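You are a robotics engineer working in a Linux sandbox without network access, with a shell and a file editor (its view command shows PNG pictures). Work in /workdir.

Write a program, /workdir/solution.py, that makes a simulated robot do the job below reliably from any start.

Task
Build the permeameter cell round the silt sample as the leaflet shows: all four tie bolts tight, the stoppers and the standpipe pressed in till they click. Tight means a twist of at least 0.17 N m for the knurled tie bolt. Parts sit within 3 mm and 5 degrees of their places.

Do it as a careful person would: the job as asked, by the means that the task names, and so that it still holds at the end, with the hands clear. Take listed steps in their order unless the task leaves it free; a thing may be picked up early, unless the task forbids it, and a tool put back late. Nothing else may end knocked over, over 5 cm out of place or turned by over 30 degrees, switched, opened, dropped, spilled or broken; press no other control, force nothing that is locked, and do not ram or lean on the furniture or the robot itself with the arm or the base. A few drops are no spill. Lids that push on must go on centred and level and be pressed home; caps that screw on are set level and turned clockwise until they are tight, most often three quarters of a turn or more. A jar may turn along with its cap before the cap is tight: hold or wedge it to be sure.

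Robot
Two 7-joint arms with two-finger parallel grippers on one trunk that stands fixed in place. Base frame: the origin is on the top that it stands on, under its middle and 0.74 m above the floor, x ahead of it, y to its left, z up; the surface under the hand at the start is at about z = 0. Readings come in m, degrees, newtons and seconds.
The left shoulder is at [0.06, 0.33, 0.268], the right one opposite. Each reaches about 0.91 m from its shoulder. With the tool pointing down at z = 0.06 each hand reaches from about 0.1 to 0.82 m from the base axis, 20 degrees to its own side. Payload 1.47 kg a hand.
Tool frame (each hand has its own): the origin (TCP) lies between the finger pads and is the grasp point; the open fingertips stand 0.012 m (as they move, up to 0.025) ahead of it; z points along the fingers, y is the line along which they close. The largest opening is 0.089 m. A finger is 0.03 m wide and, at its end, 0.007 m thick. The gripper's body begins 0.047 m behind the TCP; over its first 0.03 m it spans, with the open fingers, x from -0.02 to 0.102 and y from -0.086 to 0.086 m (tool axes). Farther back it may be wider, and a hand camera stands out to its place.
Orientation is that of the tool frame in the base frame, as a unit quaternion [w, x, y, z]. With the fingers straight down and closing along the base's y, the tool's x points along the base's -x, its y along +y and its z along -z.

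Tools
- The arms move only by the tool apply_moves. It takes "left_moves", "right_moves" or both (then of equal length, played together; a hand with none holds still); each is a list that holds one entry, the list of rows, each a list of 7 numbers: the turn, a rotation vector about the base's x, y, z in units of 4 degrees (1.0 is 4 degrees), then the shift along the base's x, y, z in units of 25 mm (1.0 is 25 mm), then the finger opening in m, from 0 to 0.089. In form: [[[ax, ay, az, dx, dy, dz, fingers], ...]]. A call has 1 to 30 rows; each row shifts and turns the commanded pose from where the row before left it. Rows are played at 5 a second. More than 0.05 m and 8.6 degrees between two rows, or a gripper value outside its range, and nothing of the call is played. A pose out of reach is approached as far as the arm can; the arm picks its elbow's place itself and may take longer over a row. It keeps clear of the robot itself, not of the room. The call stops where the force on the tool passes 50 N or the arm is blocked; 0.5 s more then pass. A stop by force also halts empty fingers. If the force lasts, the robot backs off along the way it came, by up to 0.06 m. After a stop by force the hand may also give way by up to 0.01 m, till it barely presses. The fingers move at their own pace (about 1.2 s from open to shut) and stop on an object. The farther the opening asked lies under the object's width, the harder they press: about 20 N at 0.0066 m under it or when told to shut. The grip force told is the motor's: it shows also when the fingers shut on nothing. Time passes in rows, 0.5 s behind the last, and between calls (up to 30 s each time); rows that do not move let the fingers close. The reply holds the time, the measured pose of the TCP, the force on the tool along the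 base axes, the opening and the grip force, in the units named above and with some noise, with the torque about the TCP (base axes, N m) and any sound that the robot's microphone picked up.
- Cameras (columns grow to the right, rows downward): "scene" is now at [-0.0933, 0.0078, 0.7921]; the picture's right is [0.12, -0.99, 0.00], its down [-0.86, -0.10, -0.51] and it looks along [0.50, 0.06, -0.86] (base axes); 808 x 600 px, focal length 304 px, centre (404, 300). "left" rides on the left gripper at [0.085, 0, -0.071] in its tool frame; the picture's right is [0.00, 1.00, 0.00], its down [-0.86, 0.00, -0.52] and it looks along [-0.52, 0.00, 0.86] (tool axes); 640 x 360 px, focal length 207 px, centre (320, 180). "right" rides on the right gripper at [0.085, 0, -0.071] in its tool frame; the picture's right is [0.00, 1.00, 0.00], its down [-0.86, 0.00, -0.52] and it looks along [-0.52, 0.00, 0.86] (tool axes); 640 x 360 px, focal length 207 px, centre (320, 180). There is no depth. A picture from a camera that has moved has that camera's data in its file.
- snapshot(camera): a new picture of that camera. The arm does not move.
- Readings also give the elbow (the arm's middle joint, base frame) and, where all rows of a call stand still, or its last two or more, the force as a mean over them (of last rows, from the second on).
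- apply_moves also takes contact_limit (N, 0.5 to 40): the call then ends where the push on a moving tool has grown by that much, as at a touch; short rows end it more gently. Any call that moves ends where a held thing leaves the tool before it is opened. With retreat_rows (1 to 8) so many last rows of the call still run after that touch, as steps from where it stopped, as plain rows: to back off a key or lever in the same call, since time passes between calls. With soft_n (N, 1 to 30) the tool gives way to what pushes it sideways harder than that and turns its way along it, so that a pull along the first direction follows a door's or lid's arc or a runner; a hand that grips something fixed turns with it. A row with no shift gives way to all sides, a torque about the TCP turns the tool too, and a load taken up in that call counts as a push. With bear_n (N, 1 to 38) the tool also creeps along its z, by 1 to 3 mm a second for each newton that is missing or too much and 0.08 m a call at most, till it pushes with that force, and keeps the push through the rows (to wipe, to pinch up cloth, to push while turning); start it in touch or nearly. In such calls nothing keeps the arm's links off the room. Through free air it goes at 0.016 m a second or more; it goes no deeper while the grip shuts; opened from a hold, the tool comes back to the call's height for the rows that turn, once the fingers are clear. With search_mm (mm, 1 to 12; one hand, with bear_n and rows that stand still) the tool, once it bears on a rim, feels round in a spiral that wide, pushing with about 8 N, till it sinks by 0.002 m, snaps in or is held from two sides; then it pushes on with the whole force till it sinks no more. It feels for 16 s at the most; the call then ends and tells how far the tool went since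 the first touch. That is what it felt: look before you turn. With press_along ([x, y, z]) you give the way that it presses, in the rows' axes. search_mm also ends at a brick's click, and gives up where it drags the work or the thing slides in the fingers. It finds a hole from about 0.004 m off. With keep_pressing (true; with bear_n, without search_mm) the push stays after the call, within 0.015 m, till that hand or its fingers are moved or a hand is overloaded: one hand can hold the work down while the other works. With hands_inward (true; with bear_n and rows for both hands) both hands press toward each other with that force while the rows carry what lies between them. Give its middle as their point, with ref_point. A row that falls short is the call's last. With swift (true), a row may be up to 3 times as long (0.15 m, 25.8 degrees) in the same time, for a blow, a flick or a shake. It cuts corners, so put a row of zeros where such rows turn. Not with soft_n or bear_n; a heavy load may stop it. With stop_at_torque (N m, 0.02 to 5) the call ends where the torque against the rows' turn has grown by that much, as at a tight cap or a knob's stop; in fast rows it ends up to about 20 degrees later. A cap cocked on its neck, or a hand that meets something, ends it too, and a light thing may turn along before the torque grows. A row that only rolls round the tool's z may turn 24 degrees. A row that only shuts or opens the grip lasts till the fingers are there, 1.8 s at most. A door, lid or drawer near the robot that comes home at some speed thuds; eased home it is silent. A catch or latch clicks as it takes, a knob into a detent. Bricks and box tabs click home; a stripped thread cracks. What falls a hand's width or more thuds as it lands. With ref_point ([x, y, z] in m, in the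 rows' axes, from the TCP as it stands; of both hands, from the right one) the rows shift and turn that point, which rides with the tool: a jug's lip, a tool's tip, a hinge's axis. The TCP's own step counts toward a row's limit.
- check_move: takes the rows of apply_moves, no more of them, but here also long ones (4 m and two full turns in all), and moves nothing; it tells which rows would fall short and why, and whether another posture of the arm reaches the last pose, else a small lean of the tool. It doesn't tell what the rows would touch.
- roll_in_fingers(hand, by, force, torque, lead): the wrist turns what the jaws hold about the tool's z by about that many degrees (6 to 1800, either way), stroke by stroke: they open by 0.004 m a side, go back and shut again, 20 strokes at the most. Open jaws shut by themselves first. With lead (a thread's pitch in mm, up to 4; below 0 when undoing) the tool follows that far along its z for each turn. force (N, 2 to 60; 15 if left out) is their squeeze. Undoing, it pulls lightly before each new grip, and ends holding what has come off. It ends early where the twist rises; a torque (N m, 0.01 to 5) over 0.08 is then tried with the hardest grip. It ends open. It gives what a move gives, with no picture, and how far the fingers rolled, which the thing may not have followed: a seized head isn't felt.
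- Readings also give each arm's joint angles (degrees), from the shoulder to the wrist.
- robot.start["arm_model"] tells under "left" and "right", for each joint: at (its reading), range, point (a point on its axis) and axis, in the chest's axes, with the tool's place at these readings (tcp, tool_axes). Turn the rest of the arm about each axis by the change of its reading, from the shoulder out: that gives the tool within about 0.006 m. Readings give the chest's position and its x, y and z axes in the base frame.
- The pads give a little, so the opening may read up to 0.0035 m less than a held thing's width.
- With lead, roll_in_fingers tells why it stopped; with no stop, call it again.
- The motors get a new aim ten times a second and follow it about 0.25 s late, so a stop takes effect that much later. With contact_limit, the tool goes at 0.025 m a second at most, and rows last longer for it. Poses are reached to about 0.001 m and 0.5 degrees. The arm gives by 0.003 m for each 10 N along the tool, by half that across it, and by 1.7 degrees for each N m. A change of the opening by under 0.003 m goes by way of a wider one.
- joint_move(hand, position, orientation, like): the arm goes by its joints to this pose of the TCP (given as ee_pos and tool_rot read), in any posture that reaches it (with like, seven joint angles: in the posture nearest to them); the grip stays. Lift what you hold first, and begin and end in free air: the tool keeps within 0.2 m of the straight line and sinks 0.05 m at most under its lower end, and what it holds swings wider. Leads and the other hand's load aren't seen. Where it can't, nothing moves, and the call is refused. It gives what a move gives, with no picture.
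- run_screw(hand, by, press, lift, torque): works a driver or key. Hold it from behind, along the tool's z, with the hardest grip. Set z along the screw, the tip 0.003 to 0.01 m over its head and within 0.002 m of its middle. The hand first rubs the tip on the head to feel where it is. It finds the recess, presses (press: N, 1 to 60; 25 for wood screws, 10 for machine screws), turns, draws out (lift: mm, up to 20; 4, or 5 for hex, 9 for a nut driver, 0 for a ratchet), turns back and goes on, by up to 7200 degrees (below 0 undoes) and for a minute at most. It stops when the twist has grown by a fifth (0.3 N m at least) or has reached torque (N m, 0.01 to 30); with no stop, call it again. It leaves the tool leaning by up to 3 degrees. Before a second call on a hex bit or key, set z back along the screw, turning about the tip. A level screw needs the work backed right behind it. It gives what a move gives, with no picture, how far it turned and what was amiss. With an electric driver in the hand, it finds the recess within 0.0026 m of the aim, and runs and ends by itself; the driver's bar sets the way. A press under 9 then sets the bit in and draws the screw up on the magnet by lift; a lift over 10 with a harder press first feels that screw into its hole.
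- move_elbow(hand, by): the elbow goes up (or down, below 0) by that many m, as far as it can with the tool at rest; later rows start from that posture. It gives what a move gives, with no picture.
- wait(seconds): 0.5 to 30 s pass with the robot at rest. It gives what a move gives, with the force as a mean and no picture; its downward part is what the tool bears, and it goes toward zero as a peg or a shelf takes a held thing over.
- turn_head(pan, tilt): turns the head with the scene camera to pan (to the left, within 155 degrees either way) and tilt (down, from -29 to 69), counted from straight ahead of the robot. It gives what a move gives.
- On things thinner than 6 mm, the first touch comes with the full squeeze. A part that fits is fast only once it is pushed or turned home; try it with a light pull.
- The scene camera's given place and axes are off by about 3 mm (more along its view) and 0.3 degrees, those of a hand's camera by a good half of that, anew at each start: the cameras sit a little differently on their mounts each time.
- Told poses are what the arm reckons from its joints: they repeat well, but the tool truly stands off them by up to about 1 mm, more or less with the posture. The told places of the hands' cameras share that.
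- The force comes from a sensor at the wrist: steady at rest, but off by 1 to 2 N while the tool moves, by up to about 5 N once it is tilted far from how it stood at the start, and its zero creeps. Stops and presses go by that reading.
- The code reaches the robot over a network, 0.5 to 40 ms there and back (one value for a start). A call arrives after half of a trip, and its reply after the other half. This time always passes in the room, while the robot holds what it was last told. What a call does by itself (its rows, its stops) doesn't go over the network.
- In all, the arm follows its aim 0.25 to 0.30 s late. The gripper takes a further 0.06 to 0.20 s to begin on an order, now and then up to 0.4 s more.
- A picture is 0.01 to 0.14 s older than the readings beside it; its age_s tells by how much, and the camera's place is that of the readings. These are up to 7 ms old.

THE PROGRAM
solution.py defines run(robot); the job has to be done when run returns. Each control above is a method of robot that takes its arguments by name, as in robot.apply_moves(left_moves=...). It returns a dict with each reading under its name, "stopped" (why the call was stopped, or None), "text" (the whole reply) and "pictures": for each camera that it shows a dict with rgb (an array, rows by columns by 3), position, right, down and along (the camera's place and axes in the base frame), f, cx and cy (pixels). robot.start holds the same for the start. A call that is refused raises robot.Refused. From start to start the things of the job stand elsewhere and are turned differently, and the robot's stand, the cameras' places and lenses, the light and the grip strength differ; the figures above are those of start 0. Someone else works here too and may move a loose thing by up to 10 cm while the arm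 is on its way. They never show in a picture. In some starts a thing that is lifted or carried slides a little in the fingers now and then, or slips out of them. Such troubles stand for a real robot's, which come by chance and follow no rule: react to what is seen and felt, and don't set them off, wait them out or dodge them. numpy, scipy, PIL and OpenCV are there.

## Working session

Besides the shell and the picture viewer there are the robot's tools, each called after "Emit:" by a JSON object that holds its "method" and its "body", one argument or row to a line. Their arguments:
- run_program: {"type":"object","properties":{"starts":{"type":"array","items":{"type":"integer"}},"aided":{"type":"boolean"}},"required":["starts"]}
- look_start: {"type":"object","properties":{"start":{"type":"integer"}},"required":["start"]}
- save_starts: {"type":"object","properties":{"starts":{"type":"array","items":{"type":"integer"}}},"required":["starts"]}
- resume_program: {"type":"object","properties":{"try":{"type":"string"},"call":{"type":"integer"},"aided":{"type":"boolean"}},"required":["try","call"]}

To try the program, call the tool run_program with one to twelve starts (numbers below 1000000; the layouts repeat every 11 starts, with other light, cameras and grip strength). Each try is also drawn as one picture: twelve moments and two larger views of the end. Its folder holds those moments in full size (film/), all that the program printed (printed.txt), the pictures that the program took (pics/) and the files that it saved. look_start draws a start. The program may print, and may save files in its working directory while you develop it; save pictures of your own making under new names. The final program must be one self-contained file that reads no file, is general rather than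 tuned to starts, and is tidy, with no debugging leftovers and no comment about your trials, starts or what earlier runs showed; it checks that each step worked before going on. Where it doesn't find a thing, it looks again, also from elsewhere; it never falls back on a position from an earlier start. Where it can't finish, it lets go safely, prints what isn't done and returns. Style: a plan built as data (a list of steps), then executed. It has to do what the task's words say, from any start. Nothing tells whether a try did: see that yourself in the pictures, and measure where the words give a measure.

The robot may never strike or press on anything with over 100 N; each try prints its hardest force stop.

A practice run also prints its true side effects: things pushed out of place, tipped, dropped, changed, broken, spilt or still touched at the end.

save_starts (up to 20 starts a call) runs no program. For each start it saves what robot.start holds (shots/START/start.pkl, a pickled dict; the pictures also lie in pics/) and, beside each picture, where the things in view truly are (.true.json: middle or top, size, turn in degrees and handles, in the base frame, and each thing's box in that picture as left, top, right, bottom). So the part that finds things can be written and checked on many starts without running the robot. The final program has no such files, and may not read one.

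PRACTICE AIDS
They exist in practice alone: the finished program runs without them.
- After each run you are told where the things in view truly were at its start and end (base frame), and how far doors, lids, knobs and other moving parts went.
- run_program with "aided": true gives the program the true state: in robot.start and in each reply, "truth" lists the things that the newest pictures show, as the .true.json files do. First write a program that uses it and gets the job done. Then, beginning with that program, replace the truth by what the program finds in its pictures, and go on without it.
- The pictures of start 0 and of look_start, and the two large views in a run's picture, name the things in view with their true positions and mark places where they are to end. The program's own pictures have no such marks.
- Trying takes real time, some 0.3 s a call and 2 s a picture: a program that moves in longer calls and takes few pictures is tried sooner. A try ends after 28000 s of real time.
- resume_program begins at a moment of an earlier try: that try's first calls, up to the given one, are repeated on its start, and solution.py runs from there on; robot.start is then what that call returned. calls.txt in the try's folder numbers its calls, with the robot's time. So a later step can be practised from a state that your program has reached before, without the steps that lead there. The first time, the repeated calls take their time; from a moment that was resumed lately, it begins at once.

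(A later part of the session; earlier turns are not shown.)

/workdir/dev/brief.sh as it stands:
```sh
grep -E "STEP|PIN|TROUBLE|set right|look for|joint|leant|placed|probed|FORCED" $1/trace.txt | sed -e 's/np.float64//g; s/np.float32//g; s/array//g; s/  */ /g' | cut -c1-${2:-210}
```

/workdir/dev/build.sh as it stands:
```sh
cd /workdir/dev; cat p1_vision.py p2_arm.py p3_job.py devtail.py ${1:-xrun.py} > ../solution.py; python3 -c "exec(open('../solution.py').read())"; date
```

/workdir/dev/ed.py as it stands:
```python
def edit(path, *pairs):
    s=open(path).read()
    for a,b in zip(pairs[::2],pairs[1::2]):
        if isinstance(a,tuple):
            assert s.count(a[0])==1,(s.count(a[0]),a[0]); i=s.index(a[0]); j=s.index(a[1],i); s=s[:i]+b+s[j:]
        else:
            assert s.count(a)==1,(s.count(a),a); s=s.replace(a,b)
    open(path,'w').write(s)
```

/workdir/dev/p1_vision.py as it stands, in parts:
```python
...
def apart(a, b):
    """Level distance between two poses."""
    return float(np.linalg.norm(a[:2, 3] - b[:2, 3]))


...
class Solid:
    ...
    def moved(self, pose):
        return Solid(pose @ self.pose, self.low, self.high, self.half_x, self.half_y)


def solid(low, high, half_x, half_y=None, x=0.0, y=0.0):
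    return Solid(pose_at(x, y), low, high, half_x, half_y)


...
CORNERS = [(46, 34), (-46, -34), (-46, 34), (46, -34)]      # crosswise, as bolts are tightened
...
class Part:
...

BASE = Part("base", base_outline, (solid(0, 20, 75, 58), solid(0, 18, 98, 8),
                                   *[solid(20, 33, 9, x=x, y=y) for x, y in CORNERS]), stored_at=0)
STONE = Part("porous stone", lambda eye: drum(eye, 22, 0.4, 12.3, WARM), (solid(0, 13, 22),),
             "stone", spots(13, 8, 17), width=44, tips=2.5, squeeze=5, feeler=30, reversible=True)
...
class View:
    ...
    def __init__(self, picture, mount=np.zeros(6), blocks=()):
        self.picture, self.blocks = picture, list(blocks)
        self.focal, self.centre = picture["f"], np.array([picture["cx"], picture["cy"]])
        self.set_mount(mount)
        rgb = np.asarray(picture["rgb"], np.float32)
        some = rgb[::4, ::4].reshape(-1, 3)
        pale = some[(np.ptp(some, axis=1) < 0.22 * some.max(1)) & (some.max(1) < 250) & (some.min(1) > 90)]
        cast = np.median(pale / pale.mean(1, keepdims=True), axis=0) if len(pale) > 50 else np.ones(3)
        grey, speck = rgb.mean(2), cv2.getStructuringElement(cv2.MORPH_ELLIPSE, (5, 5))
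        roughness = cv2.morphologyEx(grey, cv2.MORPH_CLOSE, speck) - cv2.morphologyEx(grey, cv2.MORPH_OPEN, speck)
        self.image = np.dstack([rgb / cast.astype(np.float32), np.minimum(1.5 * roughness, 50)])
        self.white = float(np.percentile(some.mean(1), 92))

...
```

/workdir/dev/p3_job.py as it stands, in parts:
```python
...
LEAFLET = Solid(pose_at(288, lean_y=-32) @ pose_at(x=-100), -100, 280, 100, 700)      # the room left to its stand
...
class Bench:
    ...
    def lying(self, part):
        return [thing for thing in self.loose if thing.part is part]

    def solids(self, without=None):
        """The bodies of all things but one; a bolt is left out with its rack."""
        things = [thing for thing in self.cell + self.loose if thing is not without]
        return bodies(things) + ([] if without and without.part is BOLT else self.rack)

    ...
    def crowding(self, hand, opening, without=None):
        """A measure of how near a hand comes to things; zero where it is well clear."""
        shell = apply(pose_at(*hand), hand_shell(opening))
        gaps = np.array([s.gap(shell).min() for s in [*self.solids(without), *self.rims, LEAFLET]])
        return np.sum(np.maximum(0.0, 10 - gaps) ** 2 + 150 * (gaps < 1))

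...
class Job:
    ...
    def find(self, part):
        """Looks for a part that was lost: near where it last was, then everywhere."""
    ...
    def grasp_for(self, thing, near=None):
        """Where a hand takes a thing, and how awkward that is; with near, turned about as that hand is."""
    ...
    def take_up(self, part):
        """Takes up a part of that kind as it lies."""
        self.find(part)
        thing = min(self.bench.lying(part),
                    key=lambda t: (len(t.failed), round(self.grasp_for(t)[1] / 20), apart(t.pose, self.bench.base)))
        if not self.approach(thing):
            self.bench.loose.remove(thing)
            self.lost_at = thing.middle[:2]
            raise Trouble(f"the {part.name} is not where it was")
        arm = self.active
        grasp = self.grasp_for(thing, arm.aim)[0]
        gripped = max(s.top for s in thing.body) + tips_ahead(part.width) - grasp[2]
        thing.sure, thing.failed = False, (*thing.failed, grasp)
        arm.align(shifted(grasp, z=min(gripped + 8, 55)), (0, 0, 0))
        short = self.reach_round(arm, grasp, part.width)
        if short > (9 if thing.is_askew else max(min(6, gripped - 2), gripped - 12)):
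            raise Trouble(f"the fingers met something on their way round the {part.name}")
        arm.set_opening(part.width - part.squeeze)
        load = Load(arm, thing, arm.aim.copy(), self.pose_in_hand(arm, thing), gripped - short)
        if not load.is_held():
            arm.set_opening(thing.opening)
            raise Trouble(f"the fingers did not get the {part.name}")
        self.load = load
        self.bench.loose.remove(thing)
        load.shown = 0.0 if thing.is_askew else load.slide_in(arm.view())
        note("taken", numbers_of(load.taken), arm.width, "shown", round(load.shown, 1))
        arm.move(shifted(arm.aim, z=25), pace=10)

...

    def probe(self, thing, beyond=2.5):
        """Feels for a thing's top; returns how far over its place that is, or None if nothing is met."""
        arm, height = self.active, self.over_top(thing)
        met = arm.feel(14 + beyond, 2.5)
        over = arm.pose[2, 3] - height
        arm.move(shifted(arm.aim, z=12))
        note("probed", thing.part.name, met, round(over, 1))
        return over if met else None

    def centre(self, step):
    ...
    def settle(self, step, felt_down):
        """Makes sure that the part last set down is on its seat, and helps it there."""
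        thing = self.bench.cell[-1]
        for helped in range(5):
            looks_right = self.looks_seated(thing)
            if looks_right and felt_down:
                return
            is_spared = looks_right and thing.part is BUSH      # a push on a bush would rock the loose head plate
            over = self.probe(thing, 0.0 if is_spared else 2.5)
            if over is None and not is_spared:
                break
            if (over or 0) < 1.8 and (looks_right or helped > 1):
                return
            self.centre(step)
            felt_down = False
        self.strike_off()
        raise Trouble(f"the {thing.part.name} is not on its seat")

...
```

```bash
cd /workdir/runs; python3 - <<'E'
import re,glob,collections
d=collections.defaultdict(list)
for f in sorted(glob.glob('0[23][0-9]_start*/trace.txt')):
    for l in open(f):
        m=re.match(r'\s+# probed (.*) (True|False) (\S+)',l)
        if m: d[m[1],m[2]].append((float(m[3]),f.split('/')[0]))
import numpy as np
for k,v in sorted(d.items()):
    a=np.array([x for x,_ in v]); print(k,len(a),np.round(np.percentile(a,[0,2,10,50,90,98,100]),1), sorted(v)[:3] if k[1]=='True' else sorted(v)[-4:])
E
sed -n '179,182p;280,283p' 031_start3019/trace.txt | cut -c1-200
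python3 - <<'E'
import re,glob,collections,numpy as np
d=collections.defaultdict(list)
for f in sorted(glob.glob('/workdir/runs/0[23][0-9]_start*/trace.txt')):
    step=None
    for l in open(f):
        m=re.match(r'\s+# STEP (\D*)',l)
        if m: step=m[1].strip()
        m=re.match(r'\s+# lowered (True|False) (\S+)',l)
        if m: d[step,m[1]].append(float(m[2]))
for k,v in sorted(d.items()):
    print(k,len(v),np.round(np.percentile(v,[0,2,10,50,90,98,100]),1))
E
```

```text
('bolt bush', 'False') 6 [-0.6 -0.6 -0.5 -0.   0.2  0.4  0.4] [(-0.1, '022_start47'), (0.0, '022_start46'), (0.1, '028_start2000'), (0.4, '022_start48')]
('cell collar', 'False') 6 [-2.9 -2.9 -2.8 -2.6 -2.2 -2.2 -2.2] [(-2.6, '027_start68'), (-2.6, '030_start3010'), (-2.3, '027_start68'), (-2.2, '027_start69')]
('cell collar', 'True') 17 [-0.2 -0.2 -0.1  0.2  0.5  0.7  0.7] [(-0.2, '029_start3000'), (-0.1, '023_start57'), (-0.1, '023_start57')]
('cell spring', 'False') 5 [-2.9 -2.9 -2.9 -2.8 -2.3 -2.3 -2.3] [(-2.9, '030_start3013'), (-2.8, '027_start67'), (-2.4, '027_start68'), (-2.3, '027_start69')]
('cell spring', 'True') 23 [-0.9 -0.8 -0.4  0.   0.2  0.7  1. ] [(-0.9, '023_start65'), (-0.6, '021_start30'), (-0.4, '021_start30')]
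('head plate', 'False') 3 [-3.4 -3.4 -3.3 -2.7 -2.3 -2.2 -2.2] [(-3.4, '027_start69'), (-2.7, '027_start67'), (-2.2, '027_start68')]
('head plate', 'True') 2 [0.4 0.4 0.4 0.5 0.6 0.6 0.6] [(0.4, '022_start55'), (0.6, '031_start3017')]
('porous stone', 'False') 8 [-2.8 -2.8 -2.8 -2.4 -2.2 -2.2 -2.2] [(-2.3, '021_start22'), (-2.3, '028_start71'), (-2.2, '025_start1001'), (-2.2, '027_start70')]
('porous stone', 'True') 34 [-1.6 -1.5 -1.  -0.1  0.3  0.5  0.6] [(-1.6, '031_start3019'), (-1.4, '031_start3019'), (-1.4, '031_start3019')]
('rubber gasket', 'False') 9 [-2.8 -2.8 -2.8 -2.4 -2.  -1.6 -1.5] [(-2.2, '028_start70'), (-2.2, '030_start3011'), (-2.1, '027_start72'), (-1.5, '031_start3019')]
('rubber gasket', 'True') 131 [-1.6 -1.3 -0.4  0.2  0.6  3.4  3.6] [(-1.6, '031_start3019'), (-1.5, '031_start3019'), (-1.4, '022_start53')]
('sample ring', 'False') 5 [-3.3 -3.3 -3.1 -2.6 -2.3 -2.2 -2.2] [(-2.7, '028_start2000'), (-2.6, '031_start3016'), (-2.5, '031_start3019'), (-2.2, '031_start3018')]
('sample ring', 'True') 24 [-0.9 -0.9  0.   0.3  0.6  0.7  0.8] [(-0.9, '027_start71'), (-0.8, '028_start71'), (0.0, '030_start3014')]
('standpipe', 'True') 2 [0.7 0.7 0.7 0.8 1.  1.  1. ] [(0.7, '022_start44'), (1.0, '022_start55')]
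('tie bolt', 'True') 104 [-0.6 -0.6 -0.4  0.1  0.8  1.5  1.6] [(-0.6, '022_start46'), (-0.6, '022_start46'), (-0.6, '022_start49')]
123 t266 r apply 6  [473.6, 168.1, 66.6, 120.0, -0.2, -0.0] F [0.5, -0.2, 0.2] Tz -0.01 w 49.6 g 0.1 
124 t268 r apply 4 {'contact_limit': 2.5} [474.2, 168.1, 51.2, 120.0, -0.2, -0.0] F [0.2, -0.2, 0.6] Tz -0.01 w 49.6 g 0.2 stopped in row 4 (right hand): the force on the tool changed by as muc
125 t269 r apply 1  [473.6, 167.9, 62.6, 120.0, -0.2, -0.0] F [0.6, 0.0, -0.1] Tz -0.01 w 49.6 g 0.1 
   # probed rubber gasket True -1.6
196 t410 r apply 6  [473.4, 168.3, 66.4, 187.5, -0.1, 0.1] F [0.3, 0.0, 0.5] Tz -0.02 w 49.2 g 0.0 
197 t412 r apply 4 {'contact_limit': 2.5} [474.0, 169.0, 51.3, 187.5, -0.1, 0.1] F [0.4, 0.2, 2.0] Tz -0.03 w 49.2 g 0.1 
198 t413 r apply 1  [473.7, 168.1, 62.4, 187.3, -0.1, -0.0] F [0.5, 0.5, 0.9] Tz -0.01 w 49.2 g 0.0 
   # probed rubber gasket False -1.5
('lay the lower stone', 'True') 79 [0.2 0.6 1.4 2.2 5.4 5.5 5.6]
('lay the upper stone', 'True') 67 [-1.9 -0.7  1.3  2.   3.2  3.6  3.7]
('press in stopper', 'False') 3 [0.9 0.9 0.9 1.1 1.7 1.8 1.8]
('press in stopper', 'True') 49 [0.5 0.6 0.9 6.9 7.7 8.  8.9]
('press in the standpipe', 'False') 3 [0.5 0.5 0.5 0.7 0.7 0.7 0.7]
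('press in the standpipe', 'True') 21 [0.5 0.6 0.8 1.1 2.2 7.6 7.8]
('put in bolt', 'True') 104 [-4.4 -1.4 -0.6 -0.1  0.3  1.2  2.3]
('put on the collar', 'True') 101 [-2.6 -0.4 -0.2 11.  24.3 25.8 27.4]
('put on the head plate', 'True') 43 [-1.4 -1.2 -1.  -0.8 -0.5 -0.4 -0.3]
('put on the lower gasket', 'True') 60 [ 6.2  9.2 11.9 12.8 13.2 13.7 13.8]
('put on the upper gasket', 'True') 49 [ 7.5  7.7  8.2 12.3 12.9 13.  13. ]
('set in bush', 'False') 107 [-0.8 -0.6 -0.3  0.2  0.8  1.   1.4]
('set in bush', 'True') 73 [-0.8 -0.5  3.2  4.2  4.7  4.8  4.8]
('stand the sample ring', 'True') 157 [-0.6 -0.4 -0.1 16.5 22.5 23.8 25.7]
('stand the spring', 'False') 6 [-3.  -3.  -3.  -2.8 -2.6 -2.5 -2.5]
('stand the spring', 'True') 78 [-10.5  -6.3  -1.1   0.3  12.4  16.5  18.9]
```

```bash
cd /workdir/runs; grep -n "#" 031_start3014/trace.txt | sed 's/np.float32//g; s/array//g; s/np.float64//g' | cut -c1-210 | awk '/FORCED DROP porous/{p=1} p' | grep -v "   found" | head -60
```

```text
234:   # FORCED DROP porous stone 8
235:   # TROUBLE forced drop
239:   # STEP check the stack
242:   # STEP stand the sample ring
245:   # placed sample ring [ 0.38 -0.36  0.    0.  ] 0.74 0.9
249:   # probed sample ring True 0.4
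250:   # STEP lay the upper stone
259:   # look for porous stone [ 520.06 -205.99] [((0.68), ([ 518.6 , -184.41,    7.33]), 4), ((0.68), ([ 518.92, -184.56,    7.99]), 5), ((0.68), ([ 519.07, -184.53,    8.62]), 7), ((0.68), ([ 518.74, -184.56,
266:   # pinned porous stone [((0.66), ([ 517.56, -184.28,    6.45]), 5), ((0.65), ([ 518.28, -184.36,    6.51]), 25), ((0.64), ([ 517.95, -183.85,    7.64]), 13)]
273:   # pinned porous stone [((0.65), ([ 517.76, -184.49,    6.16]), 7), ((0.64), ([ 517.94, -184.1 ,    6.46]), 11), ((0.64), ([ 518.04, -184.94,    7.88]), 11)]
280:   # pinned porous stone [((0.43), ([ 518.35, -192.53,   14.43]), 38), ((0.37), ([ 517.51, -192.58,   16.58]), 12), ((0.36), ([ 518.95, -198.67,   21.67]), 82)]
311:   # look for porous stone [ 470.   -367.79] [((0.61), ([ 519.02, -185.95,    7.65]), 13), ((0.6), ([ 519.78, -187.22,    8.86]), 24), ((0.58), ([ 519.51, -186.5 ,    8.39]), 45), ((0.58), ([ 519.03, -186.3
320:   # pinned porous stone [((0.65), ([ 517.91, -184.47,    6.61]), 5), ((0.65), ([ 517.7 , -184.32,    6.56]), 2), ((0.65), ([ 517.99, -184.11,    7.1 ]), 8)]
327:   # pinned porous stone [((0.55), ([ 517.91, -187.58,    9.52]), 20), ((0.49), ([ 518.37, -188.67,   10.52]), 22), ((0.43), ([ 524.43, -188.55,   18.67]), 69)]
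334:   # pinned porous stone [((0.65), ([ 517.7 , -184.42,    6.49]), 3), ((0.65), ([ 517.75, -184.55,    7.08]), 6), ((0.62), ([ 518.65, -184.74,    8.88]), 28)]
335:   # look for porous stone [470.   192.21] [((0.28), ([582.94, 189.38,  23.68]), 89), ((0.28), ([580.81, 187.44,  19.76]), 86), ((0.28), ([582.08, 169.78,  22.77]), 86), ((0.27), ([580.99, 168.68,  22.53]),
342:   # look for porous stone [ 470.   -197.79] [((0.61), ([ 518.6 , -184.55,    8.07]), 6), ((0.61), ([ 519.08, -184.68,    8.83]), 26), ((0.61), ([ 518.59, -184.65,    8.05]), 4), ((0.61), ([ 519.02, -184.65
351:   # pinned porous stone [((0.66), ([ 517.73, -184.43,    6.59]), 5), ((0.65), ([ 517.57, -184.04,    6.98]), 13), ((0.64), ([ 518.15, -183.86,    7.76]), 14)]
358:   # pinned porous stone [((0.66), ([ 517.97, -184.44,    6.75]), 5), ((0.66), ([ 517.94, -184.47,    6.78]), 7), ((0.65), ([ 517.99, -184.13,    6.68]), 11)]
365:   # pinned porous stone [((0.44), ([ 518.4 , -192.49,   12.44]), 35), ((0.38), ([ 519.33, -192.06,   12.14]), 18), ((0.37), ([ 518.7 , -198.29,   20.61]), 81)]
376:   # look for porous stone [470.    22.21] [((0.41), ([ 513.83, -177.65,   22.63]), 15), ((0.41), ([ 527.71, -157.45,   37.09]), 73), ((0.41), ([ 529.27, -159.49,   39.01]), 70), ((0.4), ([ 512.73, -179.61,
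387:   # pinned porous stone [((0.67), ([ 517.94, -184.45,    7.01]), 6), ((0.67), ([ 517.76, -184.44,    6.58]), 5), ((0.67), ([ 518.54, -184.56,    7.27]), 25)]
394:   # pinned porous stone [((0.3), ([ 520.99, -172.62,   26.03]), 36), ((0.28), ([ 520.15, -172.58,   22.56]), 79), ((0.25), ([ 530.88, -171.45,   29.24]), 48)]
401:   # pinned porous stone [((0.68), ([ 517.67, -184.38,    6.27]), 6), ((0.57), ([ 520.16, -183.44,   12.67]), 27), ((0.41), ([ 518.81, -178.95,   19.62]), 35)]
410:   # look for porous stone [ 600.   -367.79] [((0.7), ([ 518.75, -184.44,    6.53]), 6), ((0.7), ([ 518.89, -184.6 ,    6.44]), 7), ((0.68), ([ 519.83, -186.09,    7.22]), 49), ((0.68), ([ 519.3 , -187.65, 
419:   # pinned porous stone [((0.65), ([ 517.83, -184.4 ,    6.72]), 5), ((0.63), ([ 518.29, -184.57,    7.77]), 22), ((0.63), ([ 518.55, -184.41,    7.94]), 28)]
426:   # pinned porous stone [((0.66), ([ 517.72, -184.61,    6.7 ]), 2), ((0.66), ([ 518.  , -184.54,    7.08]), 6), ((0.65), ([ 518.23, -184.77,    6.56]), 26)]
433:   # pinned porous stone [((0.31), ([ 526.14, -200.18,   22.05]), 84), ((0.29), ([ 522.49, -204.74,   31.37]), 89), ((0.27), ([ 531.2 , -208.34,   26.81]), 89)]
444:   # look for porous stone [600.   192.21] [((0.45), ([579.34, 187.9 ,  25.5 ]), 70), ((0.42), ([576.98, 167.37,  24.21]), 65), ((0.38), ([577.67, 176.16,  21.01]), 71), ((0.34), ([581.22, 167.  ,  24.98]),
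452:   # look for porous stone [ 470.   -477.79] [((0.27), ([ 427.55, -381.45,   20.35]), 63), ((0.21), ([ 424.2 , -385.86,   14.14]), 89), ((0.21), ([ 429.03, -387.09,   24.56]), 82), ((0.19), ([ 434.47, -381.
460:   # look for porous stone [470.   302.21] [((0.3), ([581.77, 173.58,  23.02]), 87), ((0.3), ([581.4 , 189.67,  24.37]), 85), ((0.29), ([581.77, 164.81,  23.  ]), 87), ((0.29), ([580.96, 194.52,  24.1 ]), 8
461:   # TROUBLE no porous stone is to be seen
464:   # STEP lay the upper stone
494:   # look for porous stone [470.   192.21] [((0.28), ([581.52, 169.4 ,  22.86]), 84), ((0.27), ([583.14, 190.54,  21.99]), 90), ((0.27), ([582.54, 168.46,  24.16]), 87), ((0.25), ([578.96, 197.96,  19.9 ]),
495:   # look for porous stone [ 470.   -367.79] [((0.6), ([ 519.18, -185.84,    7.52]), 13), ((0.59), ([ 520.1 , -188.1 ,    9.87]), 23), ((0.58), ([ 519.55, -187.84,    8.89]), 12), ((0.52), ([ 521.96, -190.9
504:   # pinned porous stone [((0.66), ([ 517.74, -184.42,    6.76]), 4), ((0.66), ([ 517.59, -184.34,    6.57]), 4), ((0.66), ([ 518.28, -184.47,    6.58]), 24)]
511:   # pinned porous stone [((0.46), ([ 518.44, -192.13,   13.96]), 37), ((0.45), ([ 518.02, -190.03,   11.48]), 23), ((0.41), ([ 518.88, -191.3 ,   12.41]), 16)]
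518:   # pinned porous stone [((0.52), ([ 519.48, -185.83,   13.01]), 18), ((0.47), ([ 517.54, -188.41,    9.77]), 22), ((0.44), ([ 516.9 , -190.46,   13.56]), 36)]
525:   # look for porous stone [ 470.   -197.79] [((0.62), ([ 518.93, -184.72,    8.7 ]), 11), ((0.62), ([ 519.16, -184.89,    9.77]), 22), ((0.62), ([ 518.62, -184.59,    7.86]), 8), ((0.61), ([ 518.62, -184.6
534:   # pinned porous stone [((0.65), ([ 517.93, -184.43,    6.69]), 5), ((0.64), ([ 518.  , -184.61,    7.26]), 9), ((0.63), ([ 518.23, -184.15,    7.43]), 13)]
535:   # levelled [(0.5787545), (0.5540984)] 4 [ 523.19 -186.63   16.35] 37.92658296805111
538:   # close look porous stone 0.48 [ 517.88 -185.64    4.     -0.42] 2.1 (([ 519.4 , -184.23,   29.94, -262.5 ,    0.  ,    0.  ]), (19.815031827475668))
544:   # taken [ -0.62  -0.   -25.6    0.07   0.     0.24] 43.5 shown 1.9
548:   # slid 1.8
549:   # cell base [480.   -88.07   0.   106.52] [-0.22  0.26  0.    0.02] 0.96 0.82
553:   # lined up [-0.14 -0.6  14.18]
555:   # lowered True 2.1 [0.8 0.4 0.9]
559:   # placed porous stone [-0.09 -0.4   0.    0.  ] 0.76 1.0
563:   # probed porous stone True 0.1
564:   # STEP put on the upper gasket
569:   # close look rubber gasket 0.67 [ 506.21 -388.13   12.      0.  ] 0.8 (([ 529.99, -390.32,   33.41,  -94.78,    0.  ,    0.  ]), (0.8021522985214756))
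574:   # taken [ -0.21 -23.1  -21.53  -0.1    0.     0.32] 11.5 shown 0.0
578:   # slid 0.1
579:   # cell base [480.17 -87.86   0.   106.43] [ 0.16 -0.22  0.   -0.08] 1.0 0.75
581:   # lined up [ 0.08 -0.14 19.48]
583:   # lowered True 12.3 [ 0.8 -0.2  0.7]
587:   # placed rubber gasket [ 0.57 -0.36 -0.01  0.  ] 0.78 0.86
591:   # probed rubber gasket True 0.2
592:   # STEP stand the spring
597:   # close look cell spring 0.67 [ 424.74 -381.95    4.      0.  ] 0.4 (([ 425.19, -381.95,   36.41, -172.5 ,    0.  ,    0.  ]), (0.025))
```

```bash
cd /workdir/dev; python3 - <<'E'
from ed import edit
edit('p1_vision.py',
"""BASE = Part("base", base_outline, (solid(0, 20, 75, 58), solid(0, 18, 98, 8),
                                   *[solid(20, 33, 9, x=x, y=y) for x, y in CORNERS]), stored_at=0)
""",
"""BASE = Part("base", base_outline, (solid(0, 20, 75, 58), *[solid(20, 33, 9, x=x, y=y) for x, y in CORNERS]), stored_at=0)
OUTLET = solid(0, 18, 98, 8)        # the room left to the base's outlet, at whichever end that is
""")
edit('p3_job.py',
"for s in [*self.solids(without), *self.rims, LEAFLET]])",
"for s in [*self.solids(without), *self.rims, OUTLET.moved(self.base), LEAFLET]])",
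"def probe(self, thing, beyond=2.5):", "def probe(self, thing, beyond=4.0):",
"        return over if met else None\n", "        return over if met and over > -3 else None\n",
"over = self.probe(thing, 0.0 if is_spared else 2.5)", "over = self.probe(thing, 0.0) if is_spared else self.probe(thing)",
'''        """Takes up a part of that kind as it lies."""
        self.find(part)
        thing = min(self.bench.lying(part),
                    key=lambda t: (len(t.failed), round(self.grasp_for(t)[1] / 20), apart(t.pose, self.bench.base)))
''',
'''        """Takes up a part of that kind as it lies: a stray one first, else the handiest."""
        self.find(part)
        thing = min(self.bench.lying(part), key=lambda t: (len(t.failed) + 3 * t.is_stored, round(self.grasp_for(t)[1] / 20),
                                                           apart(t.pose, self.bench.base)))
''')
E
sh build.sh x12.py
```

```text
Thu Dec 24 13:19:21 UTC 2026
```

Emit:
{"method": "run_program", "body": {
  "starts": [3019,3018,3025,3021,3022,3023],
  "aided": true
}}

```text
start 3019: the program ran to its end; ended at 810 s after 426 calls; force stops 0; side effects: none; picture: runs/032_start3019/film.png
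truly, at the start (base frame, m): permeameter base middle [0.473, 0.179, 0.017], turned 102.0 degrees; porous stone middle [0.577, -0.027, 0.011], turned 91.0 degrees; rubber gasket middle [0.499, -0.028, 0.015], turned 91.0 degrees; sample ring middle [0.417, -0.029, 0.032], turned 91.0 degrees; porous stone middle [0.578, -0.131, 0.011], turned 91.0 degrees; rubber gasket middle [0.5, -0.132, 0.015], turned 91.0 degrees; cell spring middle [0.418, -0.133, 0.021], turned 91.0 degrees; cell collar middle [0.339, -0.082, 0.026], turned 91.0 degrees; cell head plate middle [0.567, 0.419, 0.023], turned 91.0 degrees; bolt bush middle [0.478, 0.336, 0.013], turned 91.0 degrees; bolt bush middle [0.477, 0.39, 0.013], turned 91.0 degrees; bolt bush middle [0.476, 0.444, 0.013], turned 91.0 degrees; bolt bush middle [0.475, 0.498, 0.013], turned 91.0 degrees; knurled tie bolt middle [0.344, 0.334, 0.078], turned 91.0 degrees; knurled tie bolt middle [0.343, 0.388, 0.078], turned 91.0 degrees; knurled tie bolt middle [0.342, 0.442, 0.078], turned 91.0 degrees
truly, at the end (base frame, m): permeameter base middle [0.473, 0.179, 0.017], turned 102.0 degrees; rubber gasket middle [0.475, 0.169, 0.028], turned -31.0 degrees; sample ring middle [0.474, 0.169, 0.058], turned -38.0 degrees; porous stone middle [0.475, 0.169, 0.088], turned 12.0 degrees; rubber gasket middle [0.475, 0.169, 0.089], turned 0.0 degrees; cell spring middle [0.477, 0.067, 0.016], turned -72.0 degrees; cell collar middle [0.34, -0.082, 0.026], turned 91.0 degrees; cell head plate middle [0.567, 0.419, 0.023], turned 91.0 degrees; bolt bush middle [0.478, 0.336, 0.013], turned 91.0 degrees; bolt bush middle [0.477, 0.39, 0.013], turned 91.0 degrees; bolt bush middle [0.476, 0.444, 0.013], turned 91.0 degrees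; bolt bush middle [0.475, 0.498, 0.013], turned 91.0 degrees; knurled tie bolt middle [0.344, 0.334, 0.078], turned 91.0 degrees; knurled tie bolt middle [0.343, 0.388, 0.078], turned 91.0 degrees; knurled tie bolt middle [0.342, 0.442, 0.078], turned 91.0 degrees; knurled tie bolt middle [0.341, 0.496, 0.078], turned 91.0 degrees
put on the lower gasket: forced drop
stand the sample ring: forced drop
stand the sample ring: the sample ring is not on its seat
put on the upper gasket: forced drop
stand the spring: forced drop
stand the spring: the cell spring is not on its seat
stand the spring: the fingers met something on their way round the cell spring
stand the spring: the fingers met something on their way round the cell spring
stand the spring: the fingers met something on their way round the cell spring
stand the spring: the fingers met something on their way round the cell spring
stand the spring: the fingers met something on their way round the cell spring
stand the spring: the fingers met something on their way round the cell spring
stand the spring: the fingers met something on their way round the cell spring
stand the spring: the fingers met something on their way round the cell spring
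stand the spring: the fingers met something on their way round the cell spring
stand the spring: the fingers met something on their way round the cell spring
Not done: stand the spring, put on the collar, put on the head plate, stop, set in bush 1, set in bush 2, set in bush 3, set in bush 4, put in bolt 1, start bolt 1, put in bolt 2, start bolt 2, put in bolt 3, start bolt 3, put in bolt 4, start bolt 4, snug bolt 1, snug bolt 2, snug bolt 3, snug bolt 4, draw down bolt 1, draw down bolt 2, draw down bolt 3, draw down bolt 4, tighten the bolts, press in stopper 1, press in stopper 2, press in the standpipe

start 3018: the program ran to its end; ended at 1658 s after 820 calls; force stops 0; side effects: none; picture: runs/032_start3018/film.png
truly, at the start (base frame, m): permeameter base middle [0.405, -0.064, 0.017], turned 85.0 degrees; porous stone middle [0.588, -0.244, 0.011], turned 91.0 degrees; rubber gasket middle [0.51, -0.246, 0.015], turned 91.0 degrees; sample ring middle [0.428, -0.248, 0.032], turned 91.0 degrees; porous stone middle [0.591, -0.348, 0.011], turned 91.0 degrees; rubber gasket middle [0.513, -0.35, 0.015], turned 91.0 degrees; cell spring middle [0.431, -0.352, 0.021], turned 91.0 degrees; cell collar middle [0.352, -0.302, 0.026], turned 91.0 degrees; cell head plate middle [0.585, 0.193, 0.023], turned 90.0 degrees; bolt bush middle [0.495, 0.112, 0.013], turned 90.0 degrees; bolt bush middle [0.495, 0.166, 0.013], turned 90.0 degrees; bolt bush middle [0.494, 0.22, 0.013], turned 90.0 degrees; bolt bush middle [0.494, 0.274, 0.013], turned 90.0 degrees; knurled tie bolt middle [0.361, 0.111, 0.078], turned 90.0 degrees; knurled tie bolt middle [0.361, 0.165, 0.078], turned 90.0 degrees; knurled tie bolt middle [0.36, 0.219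, 0.078], turned 90.0 degrees
truly, at the end (base frame, m): permeameter base middle [0.401, -0.069, 0.017], turned 81.0 degrees; rubber gasket middle [0.4, -0.079, 0.028], turned 59.0 degrees; sample ring middle [0.4, -0.078, 0.058], turned 17.0 degrees; porous stone middle [0.399, -0.079, 0.088], turned 130.0 degrees; rubber gasket middle [0.4, -0.079, 0.089], turned -175.0 degrees; cell collar middle [0.399, -0.079, 0.113], turned -68.0 degrees; cell head plate middle [0.399, -0.079, 0.149], turned 81.0 degrees; bolt bush middle [0.495, 0.112, 0.013], turned 90.0 degrees; bolt bush middle [0.495, 0.166, 0.013], turned 90.0 degrees; bolt bush middle [0.494, 0.22, 0.013], turned 90.0 degrees; knurled tie bolt middle [0.361, 0.111, 0.078], turned 90.0 degrees; knurled tie bolt middle [0.361, 0.165, 0.078], turned 90.0 degrees; knurled tie bolt middle [0.36, 0.219, 0.078], turned 90.0 degrees; knurled tie bolt middle [0.36, 0.273, 0.078], turned 90.0 degrees; bleed stopper middle [0.435, 0.132, 0.021], turned 90.0 degrees; bleed stopper middle [0.435, 0.192, 0.021], turned 90.0 degrees
lay the lower stone: forced drop
lay the lower stone: the fingers met something on their way round the porous stone
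lay the lower stone: the fingers met something on their way round the porous stone
put on the lower gasket: forced drop
stand the sample ring: forced drop
stand the sample ring: the sample ring is not on its seat
stand the sample ring: the right hand did not arrive (stopped in row 9 (right hand): the held thing left the tool; the commanded pose is now the measured one)
stand the sample ring: the fingers met something on their way round the sample ring
stand the sample ring: the fingers met something on their way round the sample ring
lay the upper stone: forced drop
put on the upper gasket: forced drop
put on the upper gasket: the right hand did not arrive (stopped in row 3 (right hand): the held thing left the tool; the commanded pose is now the measured one)
put on the upper gasket: the right hand did not arrive (stopped in row 3 (right hand): the held thing left the tool; the commanded pose is now the measured one)
put on the upper gasket: the right hand did not arrive (stopped in row 3 (right hand): the held thing left the tool; the commanded pose is now the measured one)
put on the upper gasket: the right hand did not arrive (stopped in row 4 (right hand): the held thing left the tool; the commanded pose is now the measured one)
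put on the upper gasket: the base is not where it was
stand the spring: forced drop
put on the collar: forced drop
The cell is built.

start 3025: the program ran to its end; ended at 878 s after 466 calls; force stops 0; side effects: none; picture: runs/032_start3025/film.png
truly, at the start (base frame, m): permeameter base middle [0.477, -0.078, 0.017], turned 107.0 degrees; porous stone middle [0.592, -0.291, 0.011], turned 85.0 degrees; rubber gasket middle [0.514, -0.285, 0.015], turned 85.0 degrees; sample ring middle [0.433, -0.278, 0.032], turned 85.0 degrees; porous stone middle [0.584, -0.395, 0.011], turned 85.0 degrees; rubber gasket middle [0.506, -0.389, 0.015], turned 85.0 degrees; cell spring middle [0.424, -0.382, 0.021], turned 85.0 degrees; cell collar middle [0.351, -0.324, 0.026], turned 85.0 degrees; cell head plate middle [0.583, 0.177, 0.023], turned 90.0 degrees; bolt bush middle [0.493, 0.096, 0.013], turned 90.0 degrees; bolt bush middle [0.493, 0.15, 0.013], turned 90.0 degrees; bolt bush middle [0.493, 0.204, 0.013], turned 90.0 degrees; bolt bush middle [0.493, 0.258, 0.013], turned 90.0 degrees; knurled tie bolt middle [0.359, 0.097, 0.078], turned 90.0 degrees; knurled tie bolt middle [0.359, 0.151, 0.078], turned 90.0 degrees; knurled tie bolt middle [0.359, 0.205, 0.078], turned 90.0 degrees
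truly, at the end (base frame, m): permeameter base middle [0.477, -0.078, 0.017], turned 107.0 degrees; rubber gasket middle [0.48, -0.087, 0.089], turned -91.0 degrees; sample ring middle [0.48, -0.088, 0.058], turned 107.0 degrees; porous stone middle [0.48, -0.087, 0.088], turned 175.0 degrees; rubber gasket middle [0.481, -0.088, 0.028], turned 13.0 degrees; cell collar middle [0.48, -0.088, 0.113], turned 107.0 degrees; cell head plate middle [0.48, -0.089, 0.149], turned 106.0 degrees; bolt bush middle [0.493, 0.096, 0.013], turned 90.0 degrees; bolt bush middle [0.493, 0.15, 0.013], turned 90.0 degrees; bolt bush middle [0.493, 0.204, 0.013], turned 90.0 degrees; bolt bush middle [0.493, 0.258, 0.013], turned 90.0 degrees; knurled tie bolt middle [0.359, 0.097, 0.078], turned 90.0 degrees; knurled tie bolt middle [0.359, 0.151, 0.078], turned 90.0 degrees; knurled tie bolt middle [0.359, 0.205, 0.078], turned 90.0 degrees; knurled tie bolt middle [0.359, 0.259, 0.078], turned 90.0 degrees; bleed stopper middle [0.433, 0.117, 0.021], turned 90.0 degrees
put on the lower gasket: forced drop
put on the lower gasket: the rubber gasket is not on its seat
put on the lower gasket: the fingers met something on their way round the rubber gasket
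put on the lower gasket: the fingers did not get the rubber gasket
put on the lower gasket: the fingers met something on their way round the rubber gasket
lay the upper stone: forced drop
put on the upper gasket: the right hand did not arrive (stopped in row 3 (right hand): the held thing left the tool; the commanded pose is now the measured one)
put on the upper gasket: the fingers did not get the rubber gasket
put on the upper gasket: the fingers met something on their way round the rubber gasket
put on the upper gasket: the fingers met something on their way round the rubber gasket
put on the collar: forced drop
put on the head plate: the fingers did not get the head plate
The cell is built.

start 3021: the program ran to its end; ended at 1375 s after 697 calls; force stops 0; side effects: none; picture: runs/032_start3021/film.png
truly, at the start (base frame, m): permeameter base middle [0.428, -0.027, 0.017], turned 72.0 degrees; porous stone middle [0.588, -0.284, 0.011], turned 86.0 degrees; rubber gasket middle [0.51, -0.278, 0.015], turned 86.0 degrees; sample ring middle [0.428, -0.273, 0.032], turned 86.0 degrees; porous stone middle [0.581, -0.387, 0.011], turned 86.0 degrees; rubber gasket middle [0.503, -0.382, 0.015], turned 86.0 degrees; cell spring middle [0.421, -0.376, 0.021], turned 86.0 degrees; cell collar middle [0.347, -0.319, 0.026], turned 86.0 degrees; cell head plate middle [0.571, 0.245, 0.023], turned 86.0 degrees; bolt bush middle [0.475, 0.171, 0.013], turned 86.0 degrees; bolt bush middle [0.479, 0.225, 0.013], turned 86.0 degrees; bolt bush middle [0.483, 0.278, 0.013], turned 86.0 degrees; bolt bush middle [0.487, 0.332, 0.013], turned 86.0 degrees; knurled tie bolt middle [0.341, 0.181, 0.078], turned 86.0 degrees; knurled tie bolt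 middle [0.345, 0.235, 0.078], turned 86.0 degrees; knurled tie bolt middle [0.35, 0.289, 0.078], turned 86.0 degrees
truly, at the end (base frame, m): permeameter base middle [0.425, -0.029, 0.017], turned 70.0 degrees; rubber gasket middle [0.421, -0.037, 0.089], turned 18.0 degrees; sample ring middle [0.42, -0.037, 0.058], turned 70.0 degrees; porous stone middle [0.421, -0.038, 0.088], turned 110.0 degrees; rubber gasket middle [0.421, -0.039, 0.028], turned 60.0 degrees; cell collar middle [0.421, -0.038, 0.113], turned 86.0 degrees; cell head plate middle [0.422, -0.039, 0.149], turned 70.0 degrees; bolt bush middle [0.475, 0.171, 0.013], turned 86.0 degrees; bolt bush middle [0.479, 0.225, 0.013], turned 86.0 degrees; bolt bush middle [0.483, 0.278, 0.013], turned 86.0 degrees; bolt bush middle [0.487, 0.332, 0.013], turned 86.0 degrees; knurled tie bolt middle [0.341, 0.181, 0.078], turned 86.0 degrees; knurled tie bolt middle [0.345, 0.235, 0.078], turned 86.0 degrees; knurled tie bolt middle [0.35, 0.289, 0.078], turned 86.0 degrees; knurled tie bolt middle [0.354, 0.342, 0.078], turned 86.0 degrees; bleed stopper middle [0.417, 0.196, 0.021], turned 86.0 degrees
lay the lower stone: forced drop
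lay the lower stone: the porous stone is not on its seat
put on the lower gasket: forced drop
put on the lower gasket: the rubber gasket is not on its seat
put on the lower gasket: the right hand did not arrive (stopped in row 3 (right hand): the held thing left the tool; the commanded pose is now the measured one)
put on the lower gasket: the right hand did not arrive (stopped in row 3 (right hand): the held thing left the tool; the commanded pose is now the measured one)
lay the lower stone: the right hand did not arrive (stopped in row 3 (right hand): the held thing left the tool; the commanded pose is now the measured one)
put on the lower gasket: the right hand did not arrive (stopped in row 21 (right hand): the held thing left the tool; the commanded pose is now the measured one)
put on the lower gasket: the fingers did not get the rubber gasket
put on the lower gasket: the fingers did not get the rubber gasket
put on the lower gasket: the fingers did not get the rubber gasket
lay the upper stone: forced drop
put on the upper gasket: the fingers did not get the rubber gasket
put on the upper gasket: the fingers did not get the rubber gasket
put on the upper gasket: the fingers did not get the rubber gasket
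put on the upper gasket: the fingers did not get the rubber gasket
put on the upper gasket: the fingers met something on their way round the rubber gasket
put on the upper gasket: the fingers did not get the rubber gasket
put on the upper gasket: the rubber gasket is not where it was
stand the spring: forced drop
stand the spring: the cell spring is not on its seat
stand the spring: the fingers met something on their way round the cell spring
The cell is built.

start 3022: the program ran to its end; ended at 950 s after 514 calls; force stops 0; side effects: none; picture: runs/032_start3022/film.png
truly, at the start (base frame, m): permeameter base middle [0.453, -0.074, 0.017], turned 71.0 degrees; porous stone middle [0.588, -0.299, 0.011], turned 91.0 degrees; rubber gasket middle [0.51, -0.301, 0.015], turned 91.0 degrees; sample ring middle [0.428, -0.303, 0.032], turned 91.0 degrees; porous stone middle [0.591, -0.403, 0.011], turned 91.0 degrees; rubber gasket middle [0.513, -0.405, 0.015], turned 91.0 degrees; cell spring middle [0.431, -0.407, 0.021], turned 91.0 degrees; cell collar middle [0.352, -0.357, 0.026], turned 91.0 degrees; cell head plate middle [0.575, 0.265, 0.023], turned 89.0 degrees; bolt bush middle [0.483, 0.186, 0.013], turned 89.0 degrees; bolt bush middle [0.484, 0.24, 0.013], turned 89.0 degrees; bolt bush middle [0.485, 0.294, 0.013], turned 89.0 degrees; bolt bush middle [0.487, 0.348, 0.013], turned 89.0 degrees; knurled tie bolt middle [0.349, 0.189, 0.078], turned 89.0 degrees; knurled tie bolt middle [0.35, 0.243, 0.078], turned 89.0 degrees; knurled tie bolt middle [0.351, 0.297, 0.078], turned 89.0 degrees
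truly, at the end (base frame, m): permeameter base middle [0.453, -0.074, 0.017], turned 71.0 degrees; rubber gasket middle [0.449, -0.084, 0.028], turned 59.0 degrees; sample ring middle [0.449, -0.084, 0.058], turned -3.0 degrees; rubber gasket middle [0.449, -0.084, 0.089], turned -110.0 degrees; cell collar middle [0.449, -0.084, 0.113], turned 18.0 degrees; cell head plate middle [0.45, -0.084, 0.149], turned 71.0 degrees; bolt bush middle [0.483, 0.186, 0.013], turned 89.0 degrees; bolt bush middle [0.484, 0.24, 0.013], turned 89.0 degrees; bolt bush middle [0.485, 0.294, 0.013], turned 89.0 degrees; bolt bush middle [0.487, 0.348, 0.013], turned 89.0 degrees; knurled tie bolt middle [0.349, 0.189, 0.078], turned 89.0 degrees; knurled tie bolt middle [0.35, 0.243, 0.078], turned 89.0 degrees; knurled tie bolt middle [0.351, 0.297, 0.078], turned 89.0 degrees; knurled tie bolt middle [0.353, 0.351, 0.078], turned 89.0 degrees; bleed stopper middle [0.423, 0.208, 0.021], turned 89.0 degrees; standpipe middle [0.426, 0.328, 0.082], turned 89.0 degrees
lay the lower stone: forced drop
lay the lower stone: the porous stone is not on its seat
stand the sample ring: forced drop
stand the sample ring: the sample ring is not on its seat
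put on the upper gasket: forced drop
put on the upper gasket: the rubber gasket is not on its seat
put on the upper gasket: the fingers met something on their way round the rubber gasket
put on the upper gasket: the fingers met something on their way round the rubber gasket
put on the upper gasket: the fingers met something on their way round the rubber gasket
put on the upper gasket: the fingers met something on their way round the rubber gasket
put on the upper gasket: the fingers did not get the rubber gasket
stand the spring: the cell spring is not where it was
stand the spring: forced drop
stand the spring: the fingers met something on their way round the cell spring
put on the collar: forced drop
The cell is built.

start 3023: the program ran to its end; ended at 633 s after 356 calls; force stops 0; side effects: none; picture: runs/032_start3023/film.png
truly, at the start (base frame, m): permeameter base middle [0.415, -0.042, 0.017], turned 72.0 degrees; porous stone middle [0.586, -0.263, 0.011], turned 93.0 degrees; rubber gasket middle [0.508, -0.267, 0.015], turned 93.0 degrees; sample ring middle [0.426, -0.271, 0.032], turned 93.0 degrees; porous stone middle [0.591, -0.367, 0.011], turned 93.0 degrees; rubber gasket middle [0.513, -0.371, 0.015], turned 93.0 degrees; cell spring middle [0.431, -0.375, 0.021], turned 93.0 degrees; cell collar middle [0.35, -0.326, 0.026], turned 93.0 degrees; cell head plate middle [0.57, 0.205, 0.023], turned 90.0 degrees; bolt bush middle [0.481, 0.124, 0.013], turned 90.0 degrees; bolt bush middle [0.48, 0.178, 0.013], turned 90.0 degrees; bolt bush middle [0.48, 0.232, 0.013], turned 90.0 degrees; bolt bush middle [0.48, 0.286, 0.013], turned 90.0 degrees; knurled tie bolt middle [0.347, 0.123, 0.078], turned 90.0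 degrees; knurled tie bolt middle [0.346, 0.177, 0.078], turned 90.0 degrees; knurled tie bolt middle [0.346, 0.231, 0.078], turned 90.0 degrees
truly, at the end (base frame, m): permeameter base middle [0.415, -0.042, 0.017], turned 72.0 degrees; porous stone middle [0.411, -0.051, 0.088], turned 64.0 degrees; rubber gasket middle [0.412, -0.052, 0.028], turned 59.0 degrees; sample ring middle [0.411, -0.052, 0.058], turned 61.0 degrees; rubber gasket middle [0.411, -0.051, 0.089], turned 6.0 degrees; cell collar middle [0.412, -0.052, 0.113], turned -94.0 degrees; cell head plate middle [0.412, -0.052, 0.149], turned 72.0 degrees; bolt bush middle [0.481, 0.124, 0.013], turned 90.0 degrees; bolt bush middle [0.48, 0.178, 0.013], turned 90.0 degrees; bolt bush middle [0.48, 0.232, 0.013], turned 90.0 degrees; bolt bush middle [0.48, 0.286, 0.013], turned 90.0 degrees; knurled tie bolt middle [0.347, 0.123, 0.078], turned 90.0 degrees; knurled tie bolt middle [0.346, 0.177, 0.078], turned 90.0 degrees; knurled tie bolt middle [0.346, 0.231, 0.078], turned 90.0 degrees; knurled tie bolt middle [0.346, 0.285, 0.078], turned 90.0 degrees; bleed stopper middle [0.42, 0.204, 0.021], turned 90.0 degrees
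lay the lower stone: the fingers met something on their way round the porous stone
lay the lower stone: forced drop
stand the sample ring: forced drop
lay the upper stone: the fingers met something on their way round the porous stone
lay the upper stone: forced drop
put on the collar: forced drop
The cell is built.
```

```bash
cd /workdir/runs; awk '/FORCED DROP cell spring/{p=1} p' 032_start3019/trace.txt | grep -E "pinned|contact_limit': 4" | sed 's/np.float32//g; s/array//g; s/np.float64//g' | cut -c1-140 | head -24; cat ../dev/t_v.py; grep -n "snap" 032_start3019/trace.txt | tail -4
```

```text
   # pinned cell spring [((0.69), ([476.68,  70.04,  14.45]), 89), ((0.57), ([477.6 ,  69.77,  16.05]), 89), ((0.52), ([476.37,  71.68,  15.
304 t567 r apply 9 {'contact_limit': 4} [480.3, 64.2, 42.4, 210.2, 19.0, 11.0] F [0.9, 0.1, 2.1] Tz 0.05 w 52.4 g 0.0 stopped in row 7 (righ
   # pinned cell spring [((0.67), ([476.8 ,  70.29,  14.63]), 90), ((0.56), ([476.31,  71.42,  14.48]), 9), ((0.51), ([477.14,  71.75,  14.6
316 t592 r apply 8 {'contact_limit': 4} [476.3, 70.3, 42.0, 217.6, 0.3, 0.2] F [-0.1, -0.7, 2.2] Tz 0.04 w 52.4 g 0.0 stopped in row 6 (righ
   # pinned cell spring [((0.72), ([476.68,  70.39,  14.54]), 90), ((0.57), ([476.87,  71.76,  15.35]), 13), ((0.55), ([476.5 ,  71.5 ,  15.
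329 t617 r apply 9 {'contact_limit': 4} [480.1, 64.8, 42.3, 210.0, 18.7, 10.8] F [0.7, 0.3, 1.6] Tz 0.05 w 52.4 g 0.0 stopped in row 7 (righ
   # pinned cell spring [((0.73), ([476.89,  70.25,  15.16]), 89), ((0.55), ([479.75,  70.71,  24.37]), 81), ((0.53), ([476.43,  70.7 ,  14.
341 t642 r apply 8 {'contact_limit': 4} [476.5, 69.5, 42.0, 217.8, 0.3, 0.2] F [0.2, -0.8, 2.0] Tz 0.03 w 52.4 g 0.0 stopped in row 7 (right
   # pinned cell spring [((0.7), ([476.76,  70.09,  15.17]), 89), ((0.56), ([476.18,  71.87,  14.62]), 10), ((0.49), ([476.07,  72.16,  14.3
354 t668 r apply 9 {'contact_limit': 4} [477.2, 64.1, 41.8, 180.0, 21.7, -0.1] F [0.3, -0.2, 1.7] Tz 0.03 w 52.4 g 0.4 stopped in row 7 (rig
   # pinned cell spring [((0.71), ([476.95,  70.3 ,  15.43]), 89), ((0.52), ([475.77,  70.97,  13.28]), 4), ((0.51), ([477.19,  72.04,  14.0
368 t698 r apply 9 {'contact_limit': 4} [472.3, 73.2, 52.0, 59.9, -11.1, -19.3] F [0.3, -1.0, 0.8] Tz 0.05 w 52.0 g 0.1 stopped in row 5 (ri
   # pinned cell spring [((0.72), ([477.85,  69.24,  14.88]), 90), ((0.52), ([477.09,  70.14,  14.66]), 4), ((0.51), ([476.3 ,  69.5 ,  13.1
381 t722 r apply 9 {'contact_limit': 4} [474.1, 74.9, 51.8, 217.6, -17.8, -13.3] F [-0.3, -1.1, 1.0] Tz 0.05 w 52.4 g 0.1 stopped in row 5 (
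   # pinned cell spring [((0.71), ([477.9 ,  69.21,  15.08]), 89), ((0.53), ([479.2 ,  69.48,  18.57]), 15), ((0.52), ([478.24,  69.25,  15.
394 t749 r apply 9 {'contact_limit': 4} [478.0, 63.6, 42.2, 180.1, 22.4, -0.1] F [0.8, -0.5, 1.7] Tz 0.08 w 52.4 g 0.3 stopped in row 7 (rig
   # pinned cell spring [((0.74), ([478.12,  69.27,  15.34]), 90), ((0.62), ([477.98,  68.97,  17.42]), 80), ((0.55), ([478.64,  69.87,  17.
406 t773 r apply 9 {'contact_limit': 4} [474.7, 74.1, 52.1, 217.4, -17.6, -13.4] F [0.1, -0.9, 0.2] Tz 0.06 w 52.0 g 0.1 stopped in row 5 (r
   # pinned cell spring [((0.69), ([477.92,  69.42,  14.94]), 90), ((0.53), ([478.25,  69.38,  14.63]), 88), ((0.51), ([477.75,  70.38,  14.
420 t800 r apply 9 {'contact_limit': 4} [483.5, 66.0, 41.2, 240.2, 11.1, 19.1] F [0.5, 0.1, 1.0] Tz 0.06 w 52.4 g 0.1 stopped in row 7 (righ
import pickle,re,sys,time
exec(open('p1_vision.py').read()+open('p2_arm.py').read()+open('p3_job.py').read())
from geo import sheet
np.set_printoptions(precision=2,suppress=True,linewidth=160)
def note(*a): pass
def nums(s): return np.array([float(x) for x in re.findall(r'-?\d+\.?\d*(?:e-?\d+)?',s.replace('float64','').replace('float32',''))])
def views_of(run):
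    T=open(f'../runs/{run}/trace.txt').read().split('\n'); D=pickle.load(open(f'../runs/{run}/log.pkl','rb')); V={}; last={}
    M={s:nums([l for l in T if 'calibrated '+s in l][-1]) for s in SIDES}
    for n,name,kw,r in D['log']:
        if name=='snapshot' and kw['camera'] in SIDES:
            s=kw['camera']; V[n]=(r['pictures'][s],M[s][:6],last,s,r.get('truth'))
        elif name!='snapshot': last=r
    def view(n):
        p,m,r,s,t=V[n]; a=Arm.__new__(Arm); a.reply,a.side=r,s
        v=View(p,m,[f.moved(a.pose) for f in fingers(a.width)]); v.truth=t; v.hand=a.pose; return v
    return view,sorted(V),pose_at(*M['left'][6:10])
def crop(v,c,half=60,z=4):
    u,w=v.project(np.array(c,float)); im=np.asarray(v.picture['rgb'])
    return cv2.resize(cv2.getRectSubPix(im,(2*half,2*half),(float(u),float(w))),None,fx=z,fy=z,interpolation=cv2.INTER_CUBIC)
563:403 snap right pic 100
575:411 snap right pic 101
577:413 snap right pic 102
579:415 snap right pic 103
```

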